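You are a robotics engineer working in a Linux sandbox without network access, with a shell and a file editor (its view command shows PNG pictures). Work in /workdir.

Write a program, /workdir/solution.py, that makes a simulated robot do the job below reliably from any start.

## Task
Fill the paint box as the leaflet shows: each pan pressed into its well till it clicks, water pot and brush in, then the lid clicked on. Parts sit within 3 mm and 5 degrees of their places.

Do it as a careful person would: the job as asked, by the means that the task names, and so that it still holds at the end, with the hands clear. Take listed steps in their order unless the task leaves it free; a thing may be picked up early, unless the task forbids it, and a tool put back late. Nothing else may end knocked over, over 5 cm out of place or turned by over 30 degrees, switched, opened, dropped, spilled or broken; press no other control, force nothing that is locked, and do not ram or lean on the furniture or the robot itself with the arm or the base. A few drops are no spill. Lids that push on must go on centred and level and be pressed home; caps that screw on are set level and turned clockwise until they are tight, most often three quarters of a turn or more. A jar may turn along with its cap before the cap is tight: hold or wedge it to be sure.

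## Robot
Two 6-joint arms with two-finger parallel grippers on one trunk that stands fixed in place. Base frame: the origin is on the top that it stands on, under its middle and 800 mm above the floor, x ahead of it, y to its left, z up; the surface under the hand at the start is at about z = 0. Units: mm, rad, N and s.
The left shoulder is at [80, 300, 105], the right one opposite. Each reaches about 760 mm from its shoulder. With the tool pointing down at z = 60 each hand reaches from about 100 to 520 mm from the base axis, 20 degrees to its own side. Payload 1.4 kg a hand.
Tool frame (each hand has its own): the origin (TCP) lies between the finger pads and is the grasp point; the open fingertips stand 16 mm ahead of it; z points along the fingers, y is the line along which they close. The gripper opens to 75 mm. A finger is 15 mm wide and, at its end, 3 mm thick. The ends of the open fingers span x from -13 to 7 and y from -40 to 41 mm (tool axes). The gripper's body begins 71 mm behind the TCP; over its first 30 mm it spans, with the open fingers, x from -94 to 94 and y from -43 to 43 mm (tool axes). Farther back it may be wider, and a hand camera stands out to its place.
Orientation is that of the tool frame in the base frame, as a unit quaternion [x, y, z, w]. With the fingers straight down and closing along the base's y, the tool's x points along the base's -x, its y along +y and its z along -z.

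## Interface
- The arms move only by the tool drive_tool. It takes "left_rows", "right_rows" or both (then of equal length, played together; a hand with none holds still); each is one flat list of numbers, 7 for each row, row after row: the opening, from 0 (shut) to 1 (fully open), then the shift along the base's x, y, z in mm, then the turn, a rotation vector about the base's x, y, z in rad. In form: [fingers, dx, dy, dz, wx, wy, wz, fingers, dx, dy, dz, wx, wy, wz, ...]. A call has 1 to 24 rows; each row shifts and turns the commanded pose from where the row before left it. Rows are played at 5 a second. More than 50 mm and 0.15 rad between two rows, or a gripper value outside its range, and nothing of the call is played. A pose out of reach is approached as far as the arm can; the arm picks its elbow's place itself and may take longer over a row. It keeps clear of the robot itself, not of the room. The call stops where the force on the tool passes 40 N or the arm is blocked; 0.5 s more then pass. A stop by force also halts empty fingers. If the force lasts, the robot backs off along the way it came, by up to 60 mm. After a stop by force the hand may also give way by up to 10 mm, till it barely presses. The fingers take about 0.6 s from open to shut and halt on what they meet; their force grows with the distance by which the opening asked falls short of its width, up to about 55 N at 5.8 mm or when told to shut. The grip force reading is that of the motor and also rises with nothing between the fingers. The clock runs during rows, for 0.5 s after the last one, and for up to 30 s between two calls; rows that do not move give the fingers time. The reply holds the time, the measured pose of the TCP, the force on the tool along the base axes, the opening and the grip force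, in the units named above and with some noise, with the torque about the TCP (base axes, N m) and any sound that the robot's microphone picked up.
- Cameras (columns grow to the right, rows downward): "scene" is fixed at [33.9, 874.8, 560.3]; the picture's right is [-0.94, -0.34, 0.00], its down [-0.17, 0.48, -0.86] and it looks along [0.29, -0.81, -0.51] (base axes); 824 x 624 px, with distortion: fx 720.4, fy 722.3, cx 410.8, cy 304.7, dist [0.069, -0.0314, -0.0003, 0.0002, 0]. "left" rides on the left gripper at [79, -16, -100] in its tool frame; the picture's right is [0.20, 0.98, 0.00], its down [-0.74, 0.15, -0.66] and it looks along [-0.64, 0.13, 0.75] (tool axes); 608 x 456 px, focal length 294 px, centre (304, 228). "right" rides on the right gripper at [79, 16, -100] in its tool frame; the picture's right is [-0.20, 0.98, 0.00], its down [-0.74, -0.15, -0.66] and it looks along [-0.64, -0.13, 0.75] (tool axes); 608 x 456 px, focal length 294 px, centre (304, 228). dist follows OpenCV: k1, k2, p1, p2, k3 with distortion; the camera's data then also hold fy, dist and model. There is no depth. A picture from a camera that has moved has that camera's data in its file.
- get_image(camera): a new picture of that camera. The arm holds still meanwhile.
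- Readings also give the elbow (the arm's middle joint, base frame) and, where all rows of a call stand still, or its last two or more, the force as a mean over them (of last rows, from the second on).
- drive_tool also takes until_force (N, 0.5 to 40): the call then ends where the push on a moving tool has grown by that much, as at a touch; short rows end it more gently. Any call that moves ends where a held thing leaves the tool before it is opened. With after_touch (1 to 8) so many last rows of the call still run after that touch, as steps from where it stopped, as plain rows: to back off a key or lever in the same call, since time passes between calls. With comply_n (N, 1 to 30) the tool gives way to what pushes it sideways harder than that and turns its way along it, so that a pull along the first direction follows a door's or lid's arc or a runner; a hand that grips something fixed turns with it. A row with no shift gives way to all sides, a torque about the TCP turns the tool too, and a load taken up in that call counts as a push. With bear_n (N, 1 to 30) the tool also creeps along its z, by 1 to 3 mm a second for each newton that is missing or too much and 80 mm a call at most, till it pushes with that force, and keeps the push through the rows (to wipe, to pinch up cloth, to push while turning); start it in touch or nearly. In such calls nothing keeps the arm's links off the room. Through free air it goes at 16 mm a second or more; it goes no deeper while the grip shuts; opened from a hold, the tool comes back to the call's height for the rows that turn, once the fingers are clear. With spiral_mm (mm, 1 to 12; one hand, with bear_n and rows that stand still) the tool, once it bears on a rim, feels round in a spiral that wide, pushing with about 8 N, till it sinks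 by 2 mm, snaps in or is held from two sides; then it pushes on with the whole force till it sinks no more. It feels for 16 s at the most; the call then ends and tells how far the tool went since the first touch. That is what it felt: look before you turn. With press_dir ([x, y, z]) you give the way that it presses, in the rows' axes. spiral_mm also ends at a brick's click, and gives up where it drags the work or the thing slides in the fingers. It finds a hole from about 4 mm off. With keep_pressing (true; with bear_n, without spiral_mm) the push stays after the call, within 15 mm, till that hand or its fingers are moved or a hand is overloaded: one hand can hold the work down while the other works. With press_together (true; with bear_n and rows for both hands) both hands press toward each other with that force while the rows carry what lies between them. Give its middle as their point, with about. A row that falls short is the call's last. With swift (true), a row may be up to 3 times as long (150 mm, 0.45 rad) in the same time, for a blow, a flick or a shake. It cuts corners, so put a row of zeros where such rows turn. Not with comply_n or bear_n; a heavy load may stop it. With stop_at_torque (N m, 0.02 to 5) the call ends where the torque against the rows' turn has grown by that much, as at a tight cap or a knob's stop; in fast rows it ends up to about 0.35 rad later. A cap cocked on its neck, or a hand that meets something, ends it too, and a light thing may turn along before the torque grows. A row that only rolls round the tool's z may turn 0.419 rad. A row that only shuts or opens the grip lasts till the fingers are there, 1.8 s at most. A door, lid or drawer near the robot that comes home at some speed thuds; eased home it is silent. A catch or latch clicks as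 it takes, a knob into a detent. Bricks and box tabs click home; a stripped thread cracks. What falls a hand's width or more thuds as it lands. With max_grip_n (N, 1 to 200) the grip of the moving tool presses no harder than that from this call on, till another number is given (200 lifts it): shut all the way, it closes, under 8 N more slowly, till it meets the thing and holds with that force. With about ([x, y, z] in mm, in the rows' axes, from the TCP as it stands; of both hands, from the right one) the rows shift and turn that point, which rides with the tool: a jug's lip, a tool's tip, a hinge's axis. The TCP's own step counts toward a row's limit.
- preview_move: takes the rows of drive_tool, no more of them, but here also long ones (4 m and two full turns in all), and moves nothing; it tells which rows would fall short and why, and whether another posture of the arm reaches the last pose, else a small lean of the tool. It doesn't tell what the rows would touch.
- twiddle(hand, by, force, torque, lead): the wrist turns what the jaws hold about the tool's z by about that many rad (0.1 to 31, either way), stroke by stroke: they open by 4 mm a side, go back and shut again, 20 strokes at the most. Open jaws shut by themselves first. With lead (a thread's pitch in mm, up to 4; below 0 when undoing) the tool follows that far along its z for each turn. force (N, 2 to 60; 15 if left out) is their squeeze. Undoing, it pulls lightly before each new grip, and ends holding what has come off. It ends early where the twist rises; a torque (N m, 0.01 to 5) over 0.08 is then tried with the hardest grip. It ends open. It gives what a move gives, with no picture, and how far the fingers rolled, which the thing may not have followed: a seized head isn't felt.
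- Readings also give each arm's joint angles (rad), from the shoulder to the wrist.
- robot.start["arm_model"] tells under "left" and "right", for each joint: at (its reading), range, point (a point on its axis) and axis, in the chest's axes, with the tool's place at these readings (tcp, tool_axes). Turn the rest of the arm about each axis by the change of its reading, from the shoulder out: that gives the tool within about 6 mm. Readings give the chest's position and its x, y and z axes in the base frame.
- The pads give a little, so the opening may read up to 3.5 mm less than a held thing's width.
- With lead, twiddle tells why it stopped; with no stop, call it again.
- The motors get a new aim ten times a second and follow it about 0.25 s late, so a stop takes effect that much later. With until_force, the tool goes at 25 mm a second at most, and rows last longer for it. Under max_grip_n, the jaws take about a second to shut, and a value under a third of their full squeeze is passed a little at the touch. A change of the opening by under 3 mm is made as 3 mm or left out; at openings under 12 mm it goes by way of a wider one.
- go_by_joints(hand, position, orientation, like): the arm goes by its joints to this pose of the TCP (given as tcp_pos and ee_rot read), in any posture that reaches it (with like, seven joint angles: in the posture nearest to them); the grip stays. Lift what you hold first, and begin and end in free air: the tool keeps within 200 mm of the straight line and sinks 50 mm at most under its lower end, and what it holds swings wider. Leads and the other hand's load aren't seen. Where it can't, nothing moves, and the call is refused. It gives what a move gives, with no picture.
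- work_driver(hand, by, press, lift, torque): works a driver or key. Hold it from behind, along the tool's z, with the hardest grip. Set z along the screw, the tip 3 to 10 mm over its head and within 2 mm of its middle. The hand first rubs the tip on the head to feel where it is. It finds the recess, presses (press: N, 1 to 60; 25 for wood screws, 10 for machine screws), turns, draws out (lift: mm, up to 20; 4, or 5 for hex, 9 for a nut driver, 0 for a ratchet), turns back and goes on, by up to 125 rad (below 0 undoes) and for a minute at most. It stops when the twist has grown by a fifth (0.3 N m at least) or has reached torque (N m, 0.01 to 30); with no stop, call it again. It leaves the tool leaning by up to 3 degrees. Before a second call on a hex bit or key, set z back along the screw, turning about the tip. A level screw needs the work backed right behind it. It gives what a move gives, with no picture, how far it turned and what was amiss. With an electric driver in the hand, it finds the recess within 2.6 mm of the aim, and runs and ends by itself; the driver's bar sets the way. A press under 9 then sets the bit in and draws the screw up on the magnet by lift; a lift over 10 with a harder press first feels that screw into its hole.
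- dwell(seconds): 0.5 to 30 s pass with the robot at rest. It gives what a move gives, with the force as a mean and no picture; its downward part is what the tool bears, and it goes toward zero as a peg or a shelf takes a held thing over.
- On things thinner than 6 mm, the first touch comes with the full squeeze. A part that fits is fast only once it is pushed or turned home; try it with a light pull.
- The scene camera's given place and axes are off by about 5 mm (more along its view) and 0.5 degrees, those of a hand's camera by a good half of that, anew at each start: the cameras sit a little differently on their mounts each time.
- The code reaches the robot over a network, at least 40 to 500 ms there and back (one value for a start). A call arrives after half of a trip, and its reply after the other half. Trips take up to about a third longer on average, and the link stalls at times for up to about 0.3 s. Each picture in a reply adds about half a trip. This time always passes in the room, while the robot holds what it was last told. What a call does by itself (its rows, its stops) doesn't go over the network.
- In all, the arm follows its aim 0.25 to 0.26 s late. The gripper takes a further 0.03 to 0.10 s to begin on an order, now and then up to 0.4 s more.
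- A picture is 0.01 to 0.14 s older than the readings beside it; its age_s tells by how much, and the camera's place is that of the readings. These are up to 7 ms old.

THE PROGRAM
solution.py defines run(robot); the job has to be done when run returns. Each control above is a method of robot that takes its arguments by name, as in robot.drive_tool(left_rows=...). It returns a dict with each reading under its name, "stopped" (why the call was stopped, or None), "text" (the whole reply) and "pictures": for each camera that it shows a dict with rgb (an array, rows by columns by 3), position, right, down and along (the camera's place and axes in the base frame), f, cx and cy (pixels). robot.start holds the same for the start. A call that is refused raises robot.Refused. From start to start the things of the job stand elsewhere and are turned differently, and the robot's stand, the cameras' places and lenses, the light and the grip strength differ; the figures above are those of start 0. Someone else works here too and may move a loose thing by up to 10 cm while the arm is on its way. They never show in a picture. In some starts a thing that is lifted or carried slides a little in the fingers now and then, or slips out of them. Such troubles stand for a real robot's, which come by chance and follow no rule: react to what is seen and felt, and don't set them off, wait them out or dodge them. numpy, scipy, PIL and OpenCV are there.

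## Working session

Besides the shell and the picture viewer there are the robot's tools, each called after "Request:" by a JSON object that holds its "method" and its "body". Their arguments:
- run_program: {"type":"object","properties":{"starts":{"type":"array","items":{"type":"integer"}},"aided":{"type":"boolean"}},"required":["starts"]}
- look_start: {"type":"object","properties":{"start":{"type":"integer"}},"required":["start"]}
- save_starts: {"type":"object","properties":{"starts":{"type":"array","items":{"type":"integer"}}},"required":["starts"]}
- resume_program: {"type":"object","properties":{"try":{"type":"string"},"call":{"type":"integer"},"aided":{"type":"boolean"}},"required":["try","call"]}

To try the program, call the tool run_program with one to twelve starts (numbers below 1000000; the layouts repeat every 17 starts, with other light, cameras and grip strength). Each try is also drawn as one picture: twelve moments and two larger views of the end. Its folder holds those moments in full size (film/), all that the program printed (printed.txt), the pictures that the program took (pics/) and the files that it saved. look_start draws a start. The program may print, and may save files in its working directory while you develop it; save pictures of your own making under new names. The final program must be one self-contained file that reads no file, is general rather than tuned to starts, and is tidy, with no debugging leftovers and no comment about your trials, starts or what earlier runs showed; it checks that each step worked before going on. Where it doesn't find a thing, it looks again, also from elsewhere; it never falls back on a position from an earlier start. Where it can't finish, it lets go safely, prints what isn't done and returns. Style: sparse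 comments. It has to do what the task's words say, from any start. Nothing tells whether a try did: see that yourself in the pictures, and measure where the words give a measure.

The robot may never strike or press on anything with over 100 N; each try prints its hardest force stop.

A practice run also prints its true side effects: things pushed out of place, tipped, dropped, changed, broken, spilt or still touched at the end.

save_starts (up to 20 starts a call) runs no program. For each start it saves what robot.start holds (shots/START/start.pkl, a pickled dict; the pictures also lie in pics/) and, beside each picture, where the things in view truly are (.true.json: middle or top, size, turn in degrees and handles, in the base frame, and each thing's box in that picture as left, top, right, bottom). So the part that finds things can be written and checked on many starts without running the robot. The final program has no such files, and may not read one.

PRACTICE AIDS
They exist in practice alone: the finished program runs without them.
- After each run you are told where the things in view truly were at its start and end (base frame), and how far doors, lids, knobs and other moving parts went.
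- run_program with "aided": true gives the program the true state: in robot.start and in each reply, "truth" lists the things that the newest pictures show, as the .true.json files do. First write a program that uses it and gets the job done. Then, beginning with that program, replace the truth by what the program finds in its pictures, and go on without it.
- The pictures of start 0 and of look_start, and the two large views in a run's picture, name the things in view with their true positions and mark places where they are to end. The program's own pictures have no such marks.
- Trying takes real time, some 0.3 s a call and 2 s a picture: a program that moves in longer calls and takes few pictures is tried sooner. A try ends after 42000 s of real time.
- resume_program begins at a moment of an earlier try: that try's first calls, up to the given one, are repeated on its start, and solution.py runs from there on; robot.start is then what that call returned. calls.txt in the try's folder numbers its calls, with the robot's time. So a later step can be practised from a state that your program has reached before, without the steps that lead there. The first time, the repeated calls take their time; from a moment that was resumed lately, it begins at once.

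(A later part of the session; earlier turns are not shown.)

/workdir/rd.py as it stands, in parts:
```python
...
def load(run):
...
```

```bash
cd /workdir && ls && wc -l src/*.py *.py && cat src/a_base.py src/b_arm.py
```

```text
boxfit0.py
dev.py
devlog.py
exp1.py
exp2.py
exp3.py
geo.py
kin.py
kin_only.py
pics
rd.py
runs
shots
solution.py
src
start0
t1.py
t2.py
t3.py
t4.py
t5.py
t6.py
t7.py
t8.py
tmp
tools_montage.py
   94 src/a_base.py
  161 src/b_arm.py
  146 src/c_view.py
  152 src/d_box.py
   67 boxfit0.py
   17 dev.py
   12 devlog.py
   41 exp1.py
   37 exp2.py
   66 exp3.py
   26 geo.py
   43 kin.py
   35 kin_only.py
    9 rd.py
  631 solution.py
   14 t1.py
   47 t2.py
   29 t3.py
   22 t4.py
   22 t5.py
   34 t6.py
    7 t7.py
   19 t8.py
   18 tools_montage.py
 1749 total
"""Fills the paint box: eight pans, the water pot, the brush and the lid. Units: mm, rad, N."""
import itertools

import cv2
import numpy as np
from scipy.ndimage import map_coordinates
from scipy.spatial.transform import Rotation

EX, EY, EZ = np.eye(3)


class Trouble(Exception):
    """A step did not work."""


def pose(p=(0, 0, 0), R=None):
    T = np.eye(4)
    T[:3, 3] = p
    if R is not None:
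        T[:3, :3] = R
    return T


def spin(w):
    return Rotation.from_rotvec(w).as_matrix()


def turn(axis, degrees):
    return pose(R=spin(np.asarray(axis, float) * np.radians(degrees)))


def rotvec(R):
    return Rotation.from_matrix(R).as_rotvec()


def inv(T):
    return pose(-T[:3, :3].T @ T[:3, 3], T[:3, :3].T)


def apply(T, P):
    return np.asarray(P, float) @ T[:3, :3].T + T[:3, 3]


def offset(A, B):
    """Shift and turn, in world axes, that take pose A to pose B."""
    return np.r_[B[:3, 3] - A[:3, 3], rotvec(B[:3, :3] @ A[:3, :3].T)]


def nudged(T, d):
    return pose(T[:3, 3] + d[:3], spin(d[3:]) @ T[:3, :3])


def raised(T, dz):
    return pose((0, 0, dz)) @ T


def norm(v):
    return np.linalg.norm(v, axis=-1)


def unit(v):
    return v / np.maximum(norm(v), 1e-9)[..., None]


def heading(T):
    return np.degrees(np.arctan2(T[1, 0], T[0, 0]))


def lean(T):
    return np.degrees(np.arccos(np.clip(T[2, 2], -1, 1)))


def flat(p, degrees):
    return pose(p) @ turn(EZ, degrees)


def ramp(x, low, high):
    return np.clip((x - low) / (high - low), 0, 1)


def corners(low, high):
    return np.array(list(itertools.product(*zip(low, high))), float)


def ring(radius, z, n=24):
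    a = np.arange(n) * 2 * np.pi / n
    return np.c_[radius * np.cos(a), radius * np.sin(a), np.full(n, float(z))]


def picture_pose(picture):
    axes = np.array([picture["right"], picture["down"], picture["along"]], float).T
    return pose(picture["position"], spin(rotvec(axes)))


class Arm:
    """One arm. Its poses are the best estimate of where the tool truly is, not the readings."""

    FRICTION = np.array([5.0, 17.0, 13.5, 12.0, 12.0, 14.0]) * 1e-3  # how far a joint trails its command
    STIFFNESS = np.array([80.0, 80.0, 80.0, 10.0, 10.0, 10.0])  # N m / rad
    LEVER = np.array([1, 1, 1, 200.0, 200.0, 200.0])

    def __init__(self, robot, side):
        self.robot, self.side = robot, side
        self.sign = 1 if side == "left" else -1
        model = robot.start["arm_model"][side]
        chest = pose(robot.start["chest position"], np.array(robot.start["chest axes"], float).T)
        self.used = [i for i, (low, high) in enumerate(model["range"]) if high > low]
        self.zero = np.array(model["at"])[self.used]
        self.low, self.high = np.array(model["range"])[self.used].T
        self.points = apply(chest, model["point"])[self.used]
        self.axes = unit(np.array(model["axis"])[self.used]) @ chest[:3, :3].T
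        self.cross = np.array([np.cross(np.eye(3), a) for a in self.axes])
        self.home = chest @ pose(model["tcp"], spin(rotvec(np.array(model["tool_axes"]).T)))
        self.bias = np.zeros(6)
        self.grip = 1.0
        self.sounds = ""
        self.take(robot.start)
        self.command = self.q.copy()
        self.synced = False
        self.read_mount = inv(self.fk(self.q)) @ picture_pose(robot.start["pictures"][side])
        self.mount = self.read_mount.copy()

    def fk(self, q, jacobian=False):
        a = np.asarray(q, float) - self.zero
        R, t = np.broadcast_to(np.eye(3), a.shape[:-1] + (3, 3)), np.zeros(a.shape[:-1] + (3,))
        axes, points = [], []
        for i, K in enumerate(self.cross):
            axes.append(R @ self.axes[i])
            points.append(R @ self.points[i] + t)
            angle = a[..., i, None, None]
            R = R @ (np.eye(3) + np.sin(angle) * K + (1 - np.cos(angle)) * (K @ K))
            t = points[-1] - R @ self.points[i]
        T = np.zeros(a.shape[:-1] + (4, 4))
        T[..., :3, :3], T[..., :3, 3], T[..., 3, 3] = R @ self.home[:3, :3], R @ self.home[:3, 3] + t, 1
        if not jacobian:
            return T
        axes, points = np.stack(axes, -2), np.stack(points, -2)
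        J = np.concatenate([np.cross(axes, T[..., None, :3, 3] - points), axes], -1)
        return T, np.swapaxes(J, -1, -2)

    def ik(self, T, q=None):
        """Joint angles for one pose or many, without regard to limits, and how far they miss."""
        T = np.asarray(T, float)
        if q is None:
            d = T[..., :2, 3] - 45 * T[..., :2, 0] - 165 * T[..., :2, 2] - self.points[0, :2]
            bearing = np.arctan2(d[..., 1], d[..., 0])
            roll = np.arctan2(T[..., 0, 1], T[..., 1, 1]) + bearing
            q = np.zeros(T.shape[:-2] + (6,)) + [0, 0.5, 1.5, 1.1, 1.57, 0]
            q[..., 0] = bearing * self.axes[0, 2]
            q[..., 5] = -((roll + np.pi) % (2 * np.pi) - np.pi) * np.sign(self.axes[5, 2])
        q = np.zeros(T.shape[:-2] + (6,)) + q
        for _ in range(25):
            now, J = self.fk(q, True)
            e = np.concatenate([T[..., :3, 3] - now[..., :3, 3],
                                rotvec(T[..., :3, :3] @ np.swapaxes(now[..., :3, :3], -1, -2))], -1) * self.LEVER
            if norm(e).max() < 0.02:
                break
            J = J * self.LEVER[:, None]
            Jt = np.swapaxes(J, -1, -2)
            step = np.linalg.solve(Jt @ J + 60 * np.eye(6), Jt @ e[..., None])[..., 0]
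            q = q + step * np.minimum(1, 0.4 / np.maximum(abs(step).max(-1, keepdims=True), 1e-9))
        return q, norm(e)

    def solve(self, T, q=None):
        """Readings at which the tool truly has pose T, and their room to the joints' ends (rad)."""
        q, miss = self.ik(T, None if q is None else q + self.bias)
        q = q - self.bias
        room = np.minimum(q - self.low, self.high - q)
        room[..., 2] = np.minimum(room[..., 2], 0.5 * (q[..., 2] - 0.3))
        return q, np.where(miss < 0.5, room.min(-1), -1.0)

    def take(self, reply):
        s = self.side
        read = pose(reply[s + "_tcp_pos"], Rotation.from_quat(reply[s + "_ee_rot"]).as_matrix())
        self.q = self.ik(read, np.array(reply[s + "_joint angles"])[self.used])[0]
        self.gap = reply[s + "_finger_gap"]
        self.reply = reply

    @property
    def tool(self):
        return self.fk(self.q + self.bias)

    def sync(self):
        """Makes the commanded pose known again; the hand has to be free."""
        q = np.clip(self.q, self.low + 0.03, self.high - 0.03)
        T, like = self.fk(q), np.zeros(7)
        like[self.used] = q
        self.take(self.robot.go_by_joints(hand=self.side, position=T[:3, 3].tolist(), like=like.tolist(),
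                                          orientation=Rotation.from_matrix(T[:3, :3]).as_quat().tolist()))
        self.command, self.synced = q, True

    def send(self, commands, **options):
        """Plays joint commands, one a row. Tells whether all were played."""
        commands = np.clip(commands, self.low + 0.004, self.high - 0.004)
        poses = self.fk(np.vstack([self.command, commands]))
        rows = []
        for A, B in zip(poses, poses[1:]):
            d = offset(A, B)
            n = int(max(norm(d[:3]) / 48, norm(d[3:]) / 0.145)) + 1
            rows += [[self.grip, *(d / n)]] * n
        for i in range(0, len(rows), 24):
            reply = self.robot.drive_tool(**{self.side + "_rows": np.ravel(rows[i:i + 24]).tolist()}, **options)
            self.take(reply)
            self.sounds += " ".join(line for line in reply["text"].lower().split("\n") if "sound" in line or "heard" in line)
            if reply["stopped"] or "out of reach" in reply["text"]:
                self.command, self.synced = self.q.copy(), False
                return False
        self.command = commands[-1]
        return True

    def follow(self, path, still=2):
        """Runs along readings, each command leading by what the joint's friction will hold back."""
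        lead, last, commands = self.command - self.q, self.q, []
        for q in path:
            way = np.sign(q - last)
            want = way * np.clip(way * lead, self.FRICTION, 1.8 * self.FRICTION)
            moving = abs(q - last) > 3e-4
            lead = np.where(moving, want, np.clip(lead, -0.8 * self.FRICTION, 0.8 * self.FRICTION))
            last = np.where(moving, q, last)
            commands.append(q + lead)
        return self.send(commands + commands[-1:] * still)

    def line(self, goal, step=30.0, start=None):
        """Readings along the straight way to a pose, or None where it leaves the reach."""
        A = self.tool if start is None else start
        d = offset(A, goal)
        n = int(max(norm(d[:3]) / step, norm(d[3:]) / min(0.12, step / 150))) + 1
        path, room = self.solve(np.array([nudged(A, d * (i + 1) / n) for i in range(n)]))
        return path if room[-1] > 0.005 and room.min() > -0.03 else None

    def move(self, goal, step=30.0, still=2):
        path = self.line(goal, step)
        if path is None:
            raise Trouble(f"the {self.side} hand cannot reach {goal[:3, 3].round()}")
        if not self.follow(path, still):
            raise Trouble(f"the {self.side} hand was stopped: {self.reply['stopped']}")

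    def place(self, goal, step=8.0, within=0.5, tries=4):
        """Moves, then trims the readings until they are within so many mm."""
        for _ in range(tries):
            self.move(goal, step)
            d = offset(self.tool, goal)
            if norm(d[:3]) < within and norm(d[3:]) < 0.02 * within:
                break

    def fingers(self, gap, force=None, rows=3):
        self.grip = float(np.clip(gap / 75, 0, 1))
        self.send([self.command] * rows, **({"max_grip_n": force} if force else {}))

    def look(self):
        picture = self.robot.get_image(camera=self.side)["pictures"][self.side]
        self.q = self.ik(picture_pose(picture) @ inv(self.read_mount), self.q)[0]
        return View(picture, self.tool @ self.mount, self)
```

```bash
cd /workdir && cat src/c_view.py src/d_box.py
```

```text
class View:
    """A picture with its camera's pose."""

    def __init__(self, picture, T=None, arm=None):
        self.place(picture_pose(picture) if T is None else T)
        self.picture, self.arm = picture, arm
        if arm:
            self.q, self.gap = arm.q.copy(), arm.gap
        self.rgb = cv2.GaussianBlur(np.asarray(picture["rgb"], np.float32), (0, 0), 0.7)
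        self.f = np.array([picture["f"], picture.get("fy", picture["f"])])
        self.centre = np.array([picture["cx"], picture["cy"]])
        self.k = np.asarray(picture["dist"])[:2] if picture.get("dist") is not None else np.zeros(2)

    def place(self, T):
        self.T, self.eye = T, T[:3, 3]

    def project(self, P):
        X = (np.asarray(P, float) - self.T[:3, 3]) @ self.T[:3, :3]
        xy = X[..., :2] / np.maximum(X[..., 2:], 1.0)
        r2 = np.minimum((xy ** 2).sum(-1, keepdims=True), 1.5)
        return xy * (1 + self.k[0] * r2 + self.k[1] * r2 * r2) * self.f + self.centre

    def ray(self, uv):
        xy = seen = (np.asarray(uv, float) - self.centre) / self.f
        for _ in range(5):
            r2 = (xy ** 2).sum(-1, keepdims=True)
            xy = seen / (1 + self.k[0] * r2 + self.k[1] * r2 * r2)
        return unit(np.concatenate([xy, np.ones_like(xy[..., :1])], -1) @ self.T[:3, :3].T)

    def hit(self, uv, z):
        d = self.ray(uv)
        return self.T[:3, 3] + d * ((z - self.T[2, 3]) / np.minimum(d[..., 2:], -1e-3))

    def inside(self, uv, border=2):
        h, w = self.rgb.shape[:2]
        return (uv >= border).all(-1) & (uv[..., 0] < w - border) & (uv[..., 1] < h - border)

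    def sample(self, image, P):
        """The picture's values at a grid of points in space."""
        uv = self.project(P).astype(np.float32)
        return cv2.remap(image, uv[..., 0], uv[..., 1], cv2.INTER_LINEAR)

    def across(self, X, tangent, outward):
        """Picture places of edge points, and the directions across the edge."""
        uv = self.project(X)
        t = unit(self.project(X + 0.3 * tangent) - uv)
        n = np.c_[-t[:, 1], t[:, 0]]
        return uv, n * np.where(((self.project(X + 0.3 * outward) - uv) * n).sum(1) < 0, -1, 1)[:, None]


def profiles(image, uv, n, steps):
    t = np.c_[-n[:, 1], n[:, 0]]
    at = uv[:, None] + n[:, None] * steps[None, :, None]
    total = 0
    for s in (-1.2, 0, 1.2):
        p = (at + s * t[:, None]).astype(np.float32)
        total = total + cv2.remap(image, p[..., 0], p[..., 1], cv2.INTER_LINEAR, borderMode=cv2.BORDER_REPLICATE)
    return total / 3


def crest(g, k, climb=2):
    """The place of each row's peak next to index k, to a fraction of a step."""
    i = np.arange(len(k))
    k = np.clip(k, 1, g.shape[1] - 2)
    for _ in range(climb):
        k = np.clip(k + (g[i, k + 1] > g[i, k]) * 1 - (g[i, k - 1] > g[i, k]) * 1, 1, g.shape[1] - 2)
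    a, b, c = g[i, k - 1], g[i, k], g[i, k + 1]
    return k + np.clip(0.5 * (a - c) / np.minimum(a - 2 * b + c, -1e-6), -0.6, 0.6)


class Prior:
    """What is known of a pose beforehand: spreads (mm, degrees) along the given axes."""

    def __init__(self, T, shift, degrees, axes=np.eye(3)):
        self.T = T
        self.W = np.kron(np.eye(2), axes.T) / np.r_[np.zeros(3) + shift, np.radians(np.zeros(3) + degrees)][:, None]

    def cost(self, T):
        return float(((self.W @ offset(self.T, T)) ** 2).sum())


def adjust(T, view, P, found, n, weight, prior, scale):
    """Moves a pose so that its edge points P fall on the edges found. Gives pose, misses and information."""
    for _ in range(4):
        X = apply(T, P)
        uv = view.project(X)
        r = ((uv - found) * n).sum(1)
        g = np.stack([((view.project(X + 0.01 * e) - uv) * n).sum(1) * 100 for e in np.eye(3)], 1)
        J = np.c_[g, np.cross(X - T[:3, 3], g)]
        w = weight / (1 + (r / scale) ** 2) ** 2
        H = J.T @ (J * w[:, None]) + prior.W.T @ prior.W
        T = nudged(T, -np.linalg.solve(H, J.T @ (w * r) + prior.W.T @ prior.W @ offset(prior.T, T)))
    return T, ((view.project(apply(T, P)) - found) * n).sum(1), H


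def outline(view, T, points, radius=0.0, spacing=3.0):
    """Points, tangents and normals, in the thing's frame, round the silhouette of a convex thing."""
    uv = view.project(apply(T, points))
    hull = cv2.convexHull(uv.astype(np.float32), returnPoints=False)[:, 0]
    a, b = points[hull], points[np.roll(hull, -1)]
    m = unit(np.cross(b - a, a - apply(inv(T), view.eye)))
    m *= np.sign(((a - points.mean(0)) * m).sum(1))[:, None]
    length = norm(uv[np.roll(hull, -1)] - uv[hull])
    ends = np.cumsum(length)
    s = np.arange(0.5, max(ends[-1] / spacing, 16)) * min(spacing, ends[-1] / 16)
    k = np.minimum(np.searchsorted(ends, s), len(ends) - 1)
    f = 1 - (ends[k] - s) / np.maximum(length[k], 1e-6)
    return a[k] + (b - a)[k] * f[:, None] + radius * m[k], unit(b - a)[k], m[k]


def hull_mask(view, X, grow=0, mask=None):
    mask = np.zeros(view.rgb.shape[:2], np.uint8) if mask is None else mask
    hull = cv2.convexHull(np.round(np.clip(view.project(X), -3000, 3000) * 8).astype(np.int32))
    cv2.fillConvexPoly(mask, hull, 1, shift=3)
    if grow:
        cv2.polylines(mask, [hull], True, 1, 2 * grow + 1, shift=3)
    return mask


def masked(mask, uv):
    h, w = mask.shape
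    return mask[np.clip(np.round(uv[..., 1]).astype(int), 0, h - 1), np.clip(np.round(uv[..., 0]).astype(int), 0, w - 1)] > 0


def fit_silhouette(view, member, T, points, radius, prior, hidden=None, reaches=(10, 6, 4, 3, 2.5)):
    """Fits a convex thing to a map of its colour. Gives the pose and the share of its outline that fits."""
    for reach in reaches:
        P, t, m = outline(view, T, points, radius)
        uv, n = view.across(apply(T, P), t @ T[:3, :3].T, m @ T[:3, :3].T)
        steps = np.arange(-reach - 3, reach + 3.01, 0.5)
        M, C = profiles(member, uv, n, steps), profiles(view.rgb, uv, n, steps)
        total = np.cumsum(M, 1)
        drop = (2 * total[:, 6:-6] - total[:, :-12] - total[:, 12:]) / 6
        k = (drop * np.exp(-0.5 * (steps[6:-6] / reach) ** 2)).argmax(1)
        i = np.arange(len(k))
        contrast = unit(C[i, k + 2] - C[i, k + 11])
        slope = ((C[:, :-2] - C[:, 2:]) * contrast[:, None]).sum(-1)
        found = uv + n * (steps[1] + 0.5 * crest(slope, k + 5, 3))[:, None]
        free = view.inside(uv, 3)
        if hidden is not None:
            free &= ~masked(hidden, uv)
        ok = free & (drop[i, k] > 0.15)
        T, r, _ = adjust(T, view, P, found, n, ok * 1.5, prior, max(0.35 * reach, 1.0))
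    return T, float((ok * np.exp(-0.5 * (r / 0.8) ** 2)).sum() / max(free.sum(), 0.4 * len(free)))


# The paint box, measured from the middle of its top; its x is short and points from the groove to the wells.
BOX_TOP, BOARD_TOP = 28.0, 9.0
BOX_HALF = np.array([59.4, 102.0])
WELLS = {colour: (x, 80.1 - 38 * i)
         for x, row in ((32.6, ("yellow", "orange", "red", "pink")), (-16.4, ("purple", "blue", "green", "brown")))
         for i, colour in enumerate(row)}
WELL_HALF, WELL_DEPTH = np.array([17.0, 11.5]), 6.0
POT_WELL, POT_WELL_RADIUS = (13.6, -74.9), 18.5
GROOVE, GROOVE_HALF = (-47.4, 0.1), np.array([6.6, 76.9])


def box_edges():
    """Points on the rims of the box's top, the way onto the white top from each, and whose rim it is."""
    rows = []

    def rectangle(name, middle, half, way):
        for axis, s in itertools.product((0, 1), (1, -1)):
            reach = half[1 - axis] - 1.8
            for t in np.linspace(-reach, reach, int(reach / 1.9) + 2):
                p, n = np.r_[middle, 0.0], np.zeros(3)
                p[axis] += s * half[axis]
                p[1 - axis] += t
                n[axis] = s * way
                rows.append((p, n, name))

    for colour, middle in WELLS.items():
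        rectangle(colour, middle, WELL_HALF, 1)
    rectangle("brush", GROOVE, GROOVE_HALF, 1)
    rectangle("rim", (0, 0), BOX_HALF, -1)
    rows += [(np.r_[POT_WELL, 0] + POT_WELL_RADIUS * n, n, "pot") for n in ring(1, 0, 28)]
    return tuple(np.array(column) for column in zip(*rows))


BOX_P, BOX_N, BOX_OWNER = box_edges()


def plan_grid(half_x, half_y, cell):
    return np.stack(np.meshgrid(np.arange(-half_x, half_x + 0.01, cell), np.arange(-half_y, half_y + 0.01, cell),
                                [0.0], indexing="ij"), -1)[:, :, 0]


def box_drawing(degrees, scale, half, cell):
    """How bright the box looks from above, turned and scaled."""
    P = apply(turn(EZ, -degrees), plan_grid(*half, cell))[..., :2] / scale
    image = np.where((abs(P) < BOX_HALF).all(-1), 1.0, 0.35)
    for middle in WELLS.values():
        image[(abs(P - middle) < WELL_HALF).all(-1)] = 0.72
    image[(abs(P - GROOVE) < GROOVE_HALF).all(-1) | (norm(P - POT_WELL) < POT_WELL_RADIUS)] = 0.75
    return image.astype(np.float32)


def detail(image, valid, width):
    valid = valid.astype(np.float32)
    mean = cv2.GaussianBlur(image * valid, (0, 0), width) / np.maximum(cv2.GaussianBlur(valid, (0, 0), width), 1e-3)
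    return (image - mean) * valid


def match_box(view, T, spread, angles, scales=(1.0,), cell=1.5):
    """The level box pose within so many mm of T that agrees best with the picture."""
    half = (78, 120) if max(np.abs(angles)) < 15 else (135, 135)
    seen = view.sample(view.rgb.min(2), apply(T, plan_grid(half[0] + spread, half[1] + spread, cell)))
    seen = detail(seen, seen > 40, 9 / cell)
    best = (-np.inf,)
    for a, s in itertools.product(angles, scales):
        drawing = box_drawing(a, s, half, cell)
        _, value, _, at = cv2.minMaxLoc(cv2.matchTemplate(seen, detail(drawing, drawing > 0, 9 / cell), cv2.TM_CCORR))
        best = max(best, (value / s, a, s, at))
    _, a, s, at = best
    found = T @ flat((at[1] * cell - spread, at[0] * cell - spread, 0), a)
    return pose(view.eye + (found[:3, 3] - view.eye) / s, found[:3, :3])


def fit_box(view, T, filled=(), hidden=None, reaches=(7, 5, 3, 2, 2)):
    """Fits the box's rims. Gives the pose, the number and share of edge points that fit, and the information."""
    grey = view.rgb.min(2)
    prior = Prior(T, 15, 4)
    for reach in reaches:
        uv, n = view.across(apply(T, BOX_P), np.cross(BOX_N, EZ) @ T[:3, :3].T, BOX_N @ T[:3, :3].T)
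        free = view.inside(uv, 4) & ~np.isin(BOX_OWNER, list(filled))
        if hidden is not None:
            free &= ~masked(hidden, uv)
        if free.sum() < 30:
            return T, 0, 0.0, None
        steps = np.arange(-reach - 2, reach + 2.01, 0.5)
        p = profiles(grey, uv, n, steps)
        white = np.percentile(p[free].max(1), 60)
        slope = p[:, 3:-1] - p[:, 1:-3]
        score = ((np.minimum(slope, 0.12 * white) + 0.1 * slope) * (p[:, 4:] > 0.7 * white)
                 * np.exp(-0.6 * (steps[2:-2] / reach) ** 2))
        found = uv + n * (steps[2] + 0.5 * crest(slope, score.argmax(1)))[:, None]
        ok = free & (score.max(1) > 0.02 * white)
        T, r, H = adjust(T, view, BOX_P, found, n, ok * 2.0, prior, max(0.25 * reach, 0.7))
    good = int((ok & (abs(r) < 0.9)).sum())
    return T, good, good / free.sum(), H


TIP = np.array([8.0, 38.5, 13.0])  # where the silhouette of an open finger peaks, in the tool's frame


def mount_from_tips(arm, views):
    """The camera's true place on the tool, from views with open fingers: only they are dark in all of them."""
    brightest = np.max([view.rgb.max(2) for view in views], 0)
    camera = View(views[0].picture, arm.read_mount)
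    tips = TIP * [[1, -1, 1], [1, 1, 1]]
    peaks = []
    for u, v in np.round(camera.project(tips)).astype(int):
        patch = cv2.resize(brightest[v - 22:v + 36, u - 26:u + 27], None, fx=4, fy=4)
        dark, light = np.percentile(patch[150:], 10), np.percentile(patch[:100], 40)
        labels = cv2.connectedComponents((patch < (dark + light) / 2).astype(np.uint8))[1]
        if light < dark + 50 or not labels[-1].any():
            return None
        rows, columns = np.nonzero(labels == np.bincount(labels[-1][labels[-1] > 0]).argmax())
        peaks.append([u - 26.4 + columns[rows < rows.min() + 6].mean() / 4, v - 22.5 + rows.min() / 4])
    d = camera.ray(np.array(peaks))
    t = np.linalg.lstsq(np.c_[d[0], -d[1]], tips[0] - tips[1], rcond=None)[0]
    error = camera.eye + t @ d / 2 - tips.mean(0)
    if norm(t[0] * d[0] - t[1] * d[1] - tips[0] + tips[1]) > 1.3 or norm(error) > 14:
        return None
    return pose(-error) @ arm.read_mount


class Calibration:
    """Kalman filter for both arms' joint offsets and the box's place, fed with sightings of the box."""

    def __init__(self, arms, box):
        self.arms, self.box = arms, box
        self.P = np.diag(np.r_[np.tile([0.025, 0.025, 0.025, 0.035, 0.025, 0.025], 2), 12, 12, 0.03] ** 2)

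    def add(self, view, seen, information):
        """Takes in a sighting; gives it back in the corrected arm's terms."""
        arm = view.arm
        relative = inv(view.T) @ seen
        T, J = arm.fk(view.q + arm.bias, True)
        seen = T @ arm.mount @ relative
        J[:3] += np.cross(J[3:].T, seen[:3, 3] - T[:3, 3]).T
        first = 6 * self.arms.index(arm)
        H = np.zeros((6, 15))
        H[:, first:first + 6], H[[0, 1, 5], [12, 13, 14]] = J, -1
        noise = 2 * np.linalg.inv(information) + 0.005 ** 2 * J @ J.T + np.diag([0.3] * 3 + [1e-5] * 3)
        miss = offset(seen, self.box)
        if miss @ np.linalg.solve(H @ self.P @ H.T + noise, miss) > 30:
            self.P[12:, 12:] += np.diag([30.0, 30.0, 0.2]) ** 2
        K = self.P @ H.T @ np.linalg.inv(H @ self.P @ H.T + noise)
        change = K @ miss
        self.P = (np.eye(15) - K @ H) @ self.P
        for i, each in enumerate(self.arms):
            each.bias = each.bias + change[6 * i:6 * i + 6]
        self.box = nudged(self.box, np.r_[change[12:14], 0, 0, 0, change[14]])
        view.place(arm.fk(view.q + arm.bias) @ arm.mount)
        return view.T @ relative
```

```bash
cd /workdir && cat exp3.py dev.py devlog.py rd.py tools_montage.py
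```

```text
DOWN=pose(R=np.diag([-1.,1,-1]))
HUE=dict(yellow=56,orange=27,red=2,pink=-28,purple=267,blue=227,green=122,brown=20)
CAKE=corners((-9,-14.5,-1.2),(9,14.5,6.5))
def member(v,n):
    h=cv2.cvtColor(v.rgb/255,cv2.COLOR_RGB2HSV);d=(h[...,0]-HUE[n]+180)%360-180
    if n=='yellow': return (ramp(-abs(d),-12,-8)*ramp(h[...,1],.25,.4)).astype(np.float32)
    return (ramp(-abs(d),-22,-12)*ramp(h[...,1],*((.1,.2) if n=='pink' else (.25,.4)))).astype(np.float32)
def fmask(v,arm):
    m=None
    for s in(1,-1):
        g=v.gap/2
        P=[(x,s*(g+y),z) for x,y,z in[(8,0,14),(8,2,14),(-7,0,16),(-7,2,16),(8,6,-7),(8,0,-60),(8,22,-60),(-90,0,-60),(-90,10,-60)]]
        m=hull_mask(v,apply(v.T@inv(arm.mount),P),3,m)
    return m
def run(robot):
    np.set_printoptions(precision=1,suppress=True,linewidth=200)
    robot=_Log(robot);st=robot.start
    arms=[Arm(robot,'left'),Arm(robot,'right')];a=arms[0]
    tr=lambda n:[t for t in a.reply['truth'] if t['name'].startswith(n)][0]
    b=tr('short')['centre'];cal=Calibration(arms,flat((b[0]-125,b[1],28),0))
    a.sync();mids=[];views=[]
    for p,yaw in(((-20,90,110),-20),((0,20,105),-80),((0,0,90),-10)):
        a.move(flat(apply(cal.box,p),yaw)@DOWN,still=3);v=a.look();views.append(v)
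    a.mount=mount_from_tips(a,views+[View(st['pictures']['left'])]);print(a.mount[:3,3]-a.read_mount[:3,3])
    for v in views:
        v.place(a.fk(v.q+a.bias)@a.mount);hid=fmask(v,a)
        T,n,sh,H=fit_box(v,match_box(v,cal.box,30,range(-6,7,3),(.93,1,1.07)),(),hid);print(n,sh,offset(cal.box,T)*[1,1,1,57,57,57])
        cal.add(v,T,H);print(a.bias*1000,cal.box[:3,3])
    filled=[]
    for name,wide,err in(('yellow',0,(0,0)),('red',1,(0,0)),('purple',0,(1.2,0)),('green',1,(0,1.2)),('blue',0,(0,2.2)),('pink',0,(0,0))):
        print('=====',name)
        t=[t for t in st['truth'] if t['name'].startswith(name)][0];Tp=flat(t['centre'],t['yaw'])
        G=flat((0,0,16.5),0 if wide else 90)@DOWN
        def pick(T):
            c=[T,T@turn(EZ,180)];want=-50 if wide else -20
            return min(c,key=lambda T:abs((heading(T@G@DOWN)-want+180)%360-180))
        Tp=pick(Tp);a.grip=(50 if wide else 40)/75
        a.move(raised(Tp@G,60));a.place(raised(Tp@G,35),within=1.5)
        for it in range(2):
            v=a.look();T2,q=fit_silhouette(v,member(v,name),Tp,CAKE,1.5,Prior(Tp,[15,15,4],[1,1,10]),fmask(v,a),(20,12,8,5,3,2.5));print('pan',q,offset(Tp,T2)*[1,1,1,57,57,57]);Tp=T2
            a.place(raised(Tp@G,12 if it==0 else 0));print('  at',offset(raised(Tp@G,12 if it==0 else 0),a.tool)*[1,1,1,57,57,57])
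        a.fingers(0,30,6);print('gap',a.gap,a.reply['left_finger_force'],a.reply['left_force'])
        a.move(raised(a.tool,50));hold=inv(G)
        Tw=pick(cal.box@flat((*WELLS[name],8-WELL_DEPTH),90));rel=inv(cal.box)@Tw
        a.move(raised(Tw@G,50));a.place(raised(Tw@G,20),within=1.5)
        for it,dz in enumerate((9,8.5,8.5)):
            v=a.look();hid=fmask(v,a);tool=a.tool
            T2,q=fit_silhouette(v,member(v,name),tool@hold,CAKE,1.5,Prior(tool@hold,[3,.5,3],[1,8,1],tool[:3,:3]),hid,(8,5,3,2.5));hold=inv(tool)@T2
            hull_mask(v,apply(T2,corners((-11,-16.5,-8),(11,16.5,8))),3,hid)
            for f in filled:hull_mask(v,apply(cal.box@flat((*WELLS[f],2),90),corners((-11,-16.5,-2),(11,16.5,8))),4,hid)
            T,n,sh,H=fit_box(v,cal.box,filled,hid,(10,7,5,3,2,2));T=cal.add(v,T,H)
            Tw=T@pose((*err,0))@rel
            print('hold',round(q,2),offset(inv(G),hold)*[1,1,1,57,57,57],'box',n,round(sh,2),'pan-well',offset(Tw,a.tool@hold)*[1,1,1,57,57,57],'true',tr(name)['centre'],tr(name)['yaw'],tr(name)['tilt'])
            if it<2:a.place(raised(Tw@inv(hold),dz),within=.3)
        goal=Tw@inv(hold)
        for dz in(5,2,0):
            a.move(raised(goal,dz),step=2);print(' dz',dz,offset(goal,a.tool)*[1,1,1,57,57,57],a.reply['left_force'],tr(name)['centre'],tr(name)['tilt'],a.reply['text'].count('\n'))
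        base=a.command.copy();J=a.fk(a.q,True)[1];tip=(a.tool@hold)[:3,3]-a.tool[:3,3]
        tau=(J[:3]+np.cross(J[3:].T,tip).T).T@[0,0,-1]/1000/a.STIFFNESS;f0=0
        for f in(4,8,12,16,20,25,30):
            a.send([base+tau*x for x in np.linspace(f0,f,3)[1:]]+[base+tau*f]*2);f0=f
            print(' F',f,offset(goal,a.tool)*[1,1,1,57,57,57],a.reply['left_force'],tr(name)['centre'],tr(name)['tilt'],[l for l in a.reply['text'].split('\n') if not l.startswith(('left','right','chest','time'))],a.reply['stopped'])
        a.look()
        a.send([base+tau*x for x in np.linspace(30,0,5)]);a.fingers(a.gap+8,rows=4)
        a.move(raised(a.tool,40),step=10);a.look();print('end',tr(name),cal.box[:3,3]);filled.append(name)
        a.move(raised(a.tool,30))
import glob,sys,pickle,json
from rd import load
from tools_montage import montage
for _f in sorted(glob.glob('/workdir/src/*.py')): exec(compile(open(_f).read(),_f,'exec'))
np.set_printoptions(precision=1,suppress=True,linewidth=200)
class Fake:
    def __init__(s,st):s.start=st
def views(run,side=None):
    L=load(run);arms={h:Arm(Fake(L[0][2]),h) for h in('left','right')};out=[]
    for i,(n,k,r) in enumerate(L):
        if 'left_tcp_pos' in r:
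            for a in arms.values():a.take(r)
        if n=='get_image' and k['camera'] in arms and side in(None,k['camera']):
            a=arms[k['camera']];p=r['pictures'][a.side];a.q=a.ik(picture_pose(p)@inv(a.read_mount),a.q)[0]
            v=View(p,a.tool@a.mount,a);v.i=i;v.truth=r.get('truth');out.append(v)
    return arms,out,L
def bgr(v):return np.ascontiguousarray(v.rgb[...,::-1].clip(0,255).astype(np.uint8))
import pickle as _pickle
class _Log:
    def __init__(s,r):
        s._r=r;s.start=r.start;s.Refused=r.Refused;s._n=0;s._f=open('log.pkl','wb')
        _pickle.dump(('start',{},r.start),s._f);s._f.flush()
    def __getattr__(s,name):
        fn=getattr(s._r,name)
        def call(**k):
            r=fn(**k);s._n+=1
            _pickle.dump((name,k,r),s._f);s._f.flush()
            return r
        return call
import pickle,glob
def load(run):
    if isinstance(run,int): run=glob.glob(f'/workdir/runs/{run:03d}_*')[0]
    L=[]
    with open(run+'/log.pkl','rb') as f:
        while True:
            try:L.append(pickle.load(f))
            except EOFError:break
    return L
import sys,cv2,numpy as np
def montage(files,out,cols=2,scale=1.0,crop=None,labels=None):
    ims=[]
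    for i,f in enumerate(files):
        im=cv2.imread(f) if isinstance(f,str) else f
        if crop: im=im[crop[1]:crop[3],crop[0]:crop[2]]
        im=cv2.resize(im,None,fx=scale,fy=scale,interpolation=cv2.INTER_CUBIC if scale>1 else cv2.INTER_AREA)
        t=labels[i] if labels else (f[-28:] if isinstance(f,str) else str(i))
        cv2.putText(im,t,(3,14),0,0.45,(0,0,0),3);cv2.putText(im,t,(3,14),0,0.45,(0,255,255),1)
        ims.append(im)
    h=max(i.shape[0] for i in ims);w=max(i.shape[1] for i in ims)
    rows=(len(ims)+cols-1)//cols
    M=np.zeros((rows*h,cols*w,3),np.uint8)
    for k,im in enumerate(ims):
        r,c=divmod(k,cols);M[r*h:r*h+im.shape[0],c*w:c*w+im.shape[1]]=im
    cv2.imwrite(out,M)
if __name__=='__main__':
    montage(sys.argv[4:],sys.argv[1],int(sys.argv[2]),float(sys.argv[3]))
```

View /workdir/start0/pics/000_scene.png

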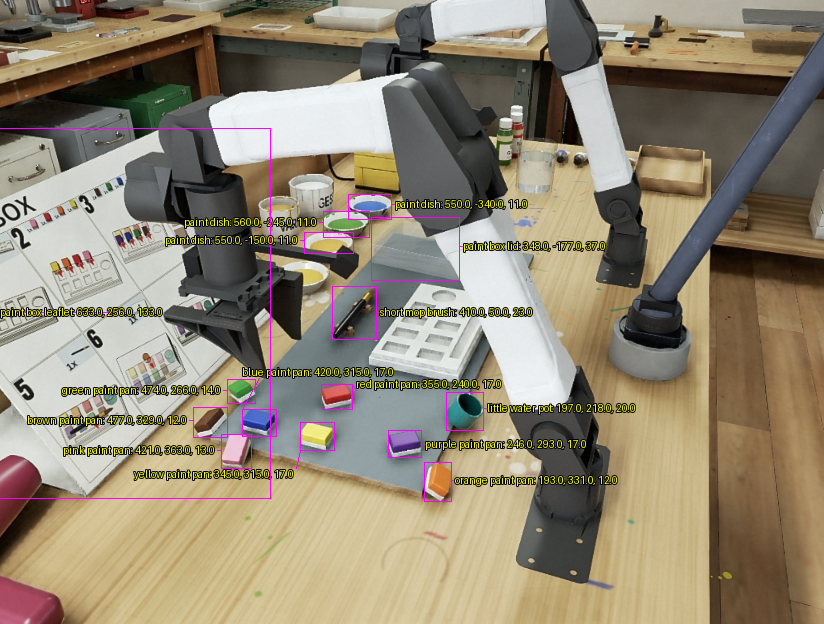

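```bash
cd /workdir && ls runs/006_start4 runs/006_start4/pics | head -80; python -c "
import json
d=json.load(open('shots/0/pics/000_scene.true.json'))
print(type(d))
for t in (d if isinstance(d,list) else d.get('things',d)): print(t)
"; ls shots/0/pics
```

```text
runs/006_start4:
calls.txt
film
film.png
log.pkl
pics
printed.txt
solution.py

runs/006_start4/pics:
000_left.json
000_left.png
000_right.json
000_right.png
000_scene.json
000_scene.png
003_left.json
003_left.png
006_left.json
006_left.png
008_left.json
008_left.png
014_left.json
014_left.png
020_left.json
020_left.png
034_left.json
034_left.png
040_left.json
040_left.png
045_left.json
045_left.png
059_left.json
059_left.png
064_left.json
064_left.png
072_left.json
072_left.png
078_left.json
078_left.png
093_left.json
093_left.png
099_left.json
099_left.png
105_left.json
105_left.png
118_left.json
118_left.png
122_left.json
122_left.png
129_left.json
129_left.png
134_left.json
134_left.png
148_left.json
148_left.png
154_left.json
154_left.png
159_left.json
159_left.png
172_left.json
172_left.png
176_left.json
176_left.png
181_left.json
181_left.png
186_left.json
186_left.png
200_left.json
200_left.png
205_left.json
205_left.png
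210_left.json
210_left.png
223_left.json
223_left.png
227_left.json
227_left.png
235_left.json
235_left.png
<class 'dict'>
{'name': 'little water pot', 'centre': [197.0, 218.0, 20.0], 'size': [36.0, 36.0, 27.0], 'yaw': 26.0, 'tilt': 29, 'foot_top_z': [-3.0, 43.0], 'box': [446, 392, 483, 430]}
{'name': 'short mop brush', 'centre': [410.0, 50.0, 23.0], 'size': [12.0, 12.0, 150.0], 'yaw': 59.0, 'tilt': 90, 'foot_top_z': [17.0, 29.0], 'box': [332, 286, 376, 339]}
{'name': 'yellow paint pan', 'centre': [345.0, 315.0, 17.0], 'size': [22.0, 33.0, 16.0], 'yaw': -90.0, 'tilt': 0, 'foot_top_z': [9.0, 25.0], 'box': [300, 422, 334, 450]}
{'name': 'orange paint pan', 'centre': [193.0, 331.0, 12.0], 'size': [22.0, 33.0, 16.0], 'yaw': -170.0, 'tilt': 34, 'foot_top_z': [-1.0, 25.0], 'box': [424, 462, 451, 501]}
{'name': 'red paint pan', 'centre': [355.0, 240.0, 17.0], 'size': [22.0, 33.0, 16.0], 'yaw': -50.0, 'tilt': 0, 'foot_top_z': [9.0, 25.0], 'box': [321, 384, 352, 409]}
{'name': 'pink paint pan', 'centre': [421.0, 363.0, 13.0], 'size': [22.0, 33.0, 16.0], 'yaw': 10.0, 'tilt': 21, 'foot_top_z': [0.0, 26.0], 'box': [221, 434, 251, 468]}
{'name': 'purple paint pan', 'centre': [246.0, 293.0, 17.0], 'size': [22.0, 33.0, 16.0], 'yaw': -54.0, 'tilt': 0, 'foot_top_z': [9.0, 25.0], 'box': [388, 430, 421, 457]}
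{'name': 'blue paint pan', 'centre': [420.0, 315.0, 17.0], 'size': [22.0, 33.0, 16.0], 'yaw': -90.0, 'tilt': 0, 'foot_top_z': [9.0, 25.0], 'box': [242, 409, 276, 436]}
{'name': 'green paint pan', 'centre': [474.0, 266.0, 14.0], 'size': [22.0, 33.0, 16.0], 'yaw': -123.0, 'tilt': 21, 'foot_top_z': [-1.0, 29.0], 'box': [227, 379, 255, 403]}
{'name': 'brown paint pan', 'centre': [477.0, 329.0, 12.0], 'size': [22.0, 33.0, 16.0], 'yaw': -179.0, 'tilt': 28, 'foot_top_z': [-1.0, 24.0], 'box': [193, 407, 227, 437]}
{'name': 'paint box lid', 'centre': [348.0, -177.0, 37.0], 'size': [210.0, 125.0, 55.0], 'yaw': -5.0, 'tilt': 0, 'foot_top_z': [9.0, 64.0], 'box': [371, 217, 459, 280]}
{'name': 'paint dish', 'centre': [550.0, -340.0, 11.0], 'size': [86.0, 82.0, 22.0], 'yaw': 90.0, 'tilt': 0, 'foot_top_z': [0.0, 22.0], 'box': [348, 194, 391, 219]}
{'name': 'paint dish', 'centre': [560.0, -245.0, 11.0], 'size': [86.0, 82.0, 22.0], 'yaw': 90.0, 'tilt': 0, 'foot_top_z': [0.0, 22.0], 'box': [323, 211, 369, 237]}
{'name': 'paint box leaflet', 'centre': [633.0, 256.0, 133.0], 'size': [420.0, 193.0, 265.0], 'yaw': -90.0, 'tilt': 0, 'foot_top_z': [0.0, 265.0], 'box': [-15, 128, 270, 498]}
{'name': 'blunt pencil', 'centre': [364.0, -490.0, 3.0], 'size': [165.0, 8.0, 7.0], 'yaw': 95.0, 'tilt': 0, 'foot_top_z': [0.0, 7.0]}
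{'name': 'paint dish', 'centre': [550.0, -150.0, 11.0], 'size': [86.0, 82.0, 22.0], 'yaw': 90.0, 'tilt': 0, 'foot_top_z': [0.0, 22.0], 'box': [304, 232, 353, 253]}
000_left.json
000_left.png
000_left.true.json
000_right.json
000_right.png
000_right.true.json
000_scene.json
000_scene.png
000_scene.true.json
```

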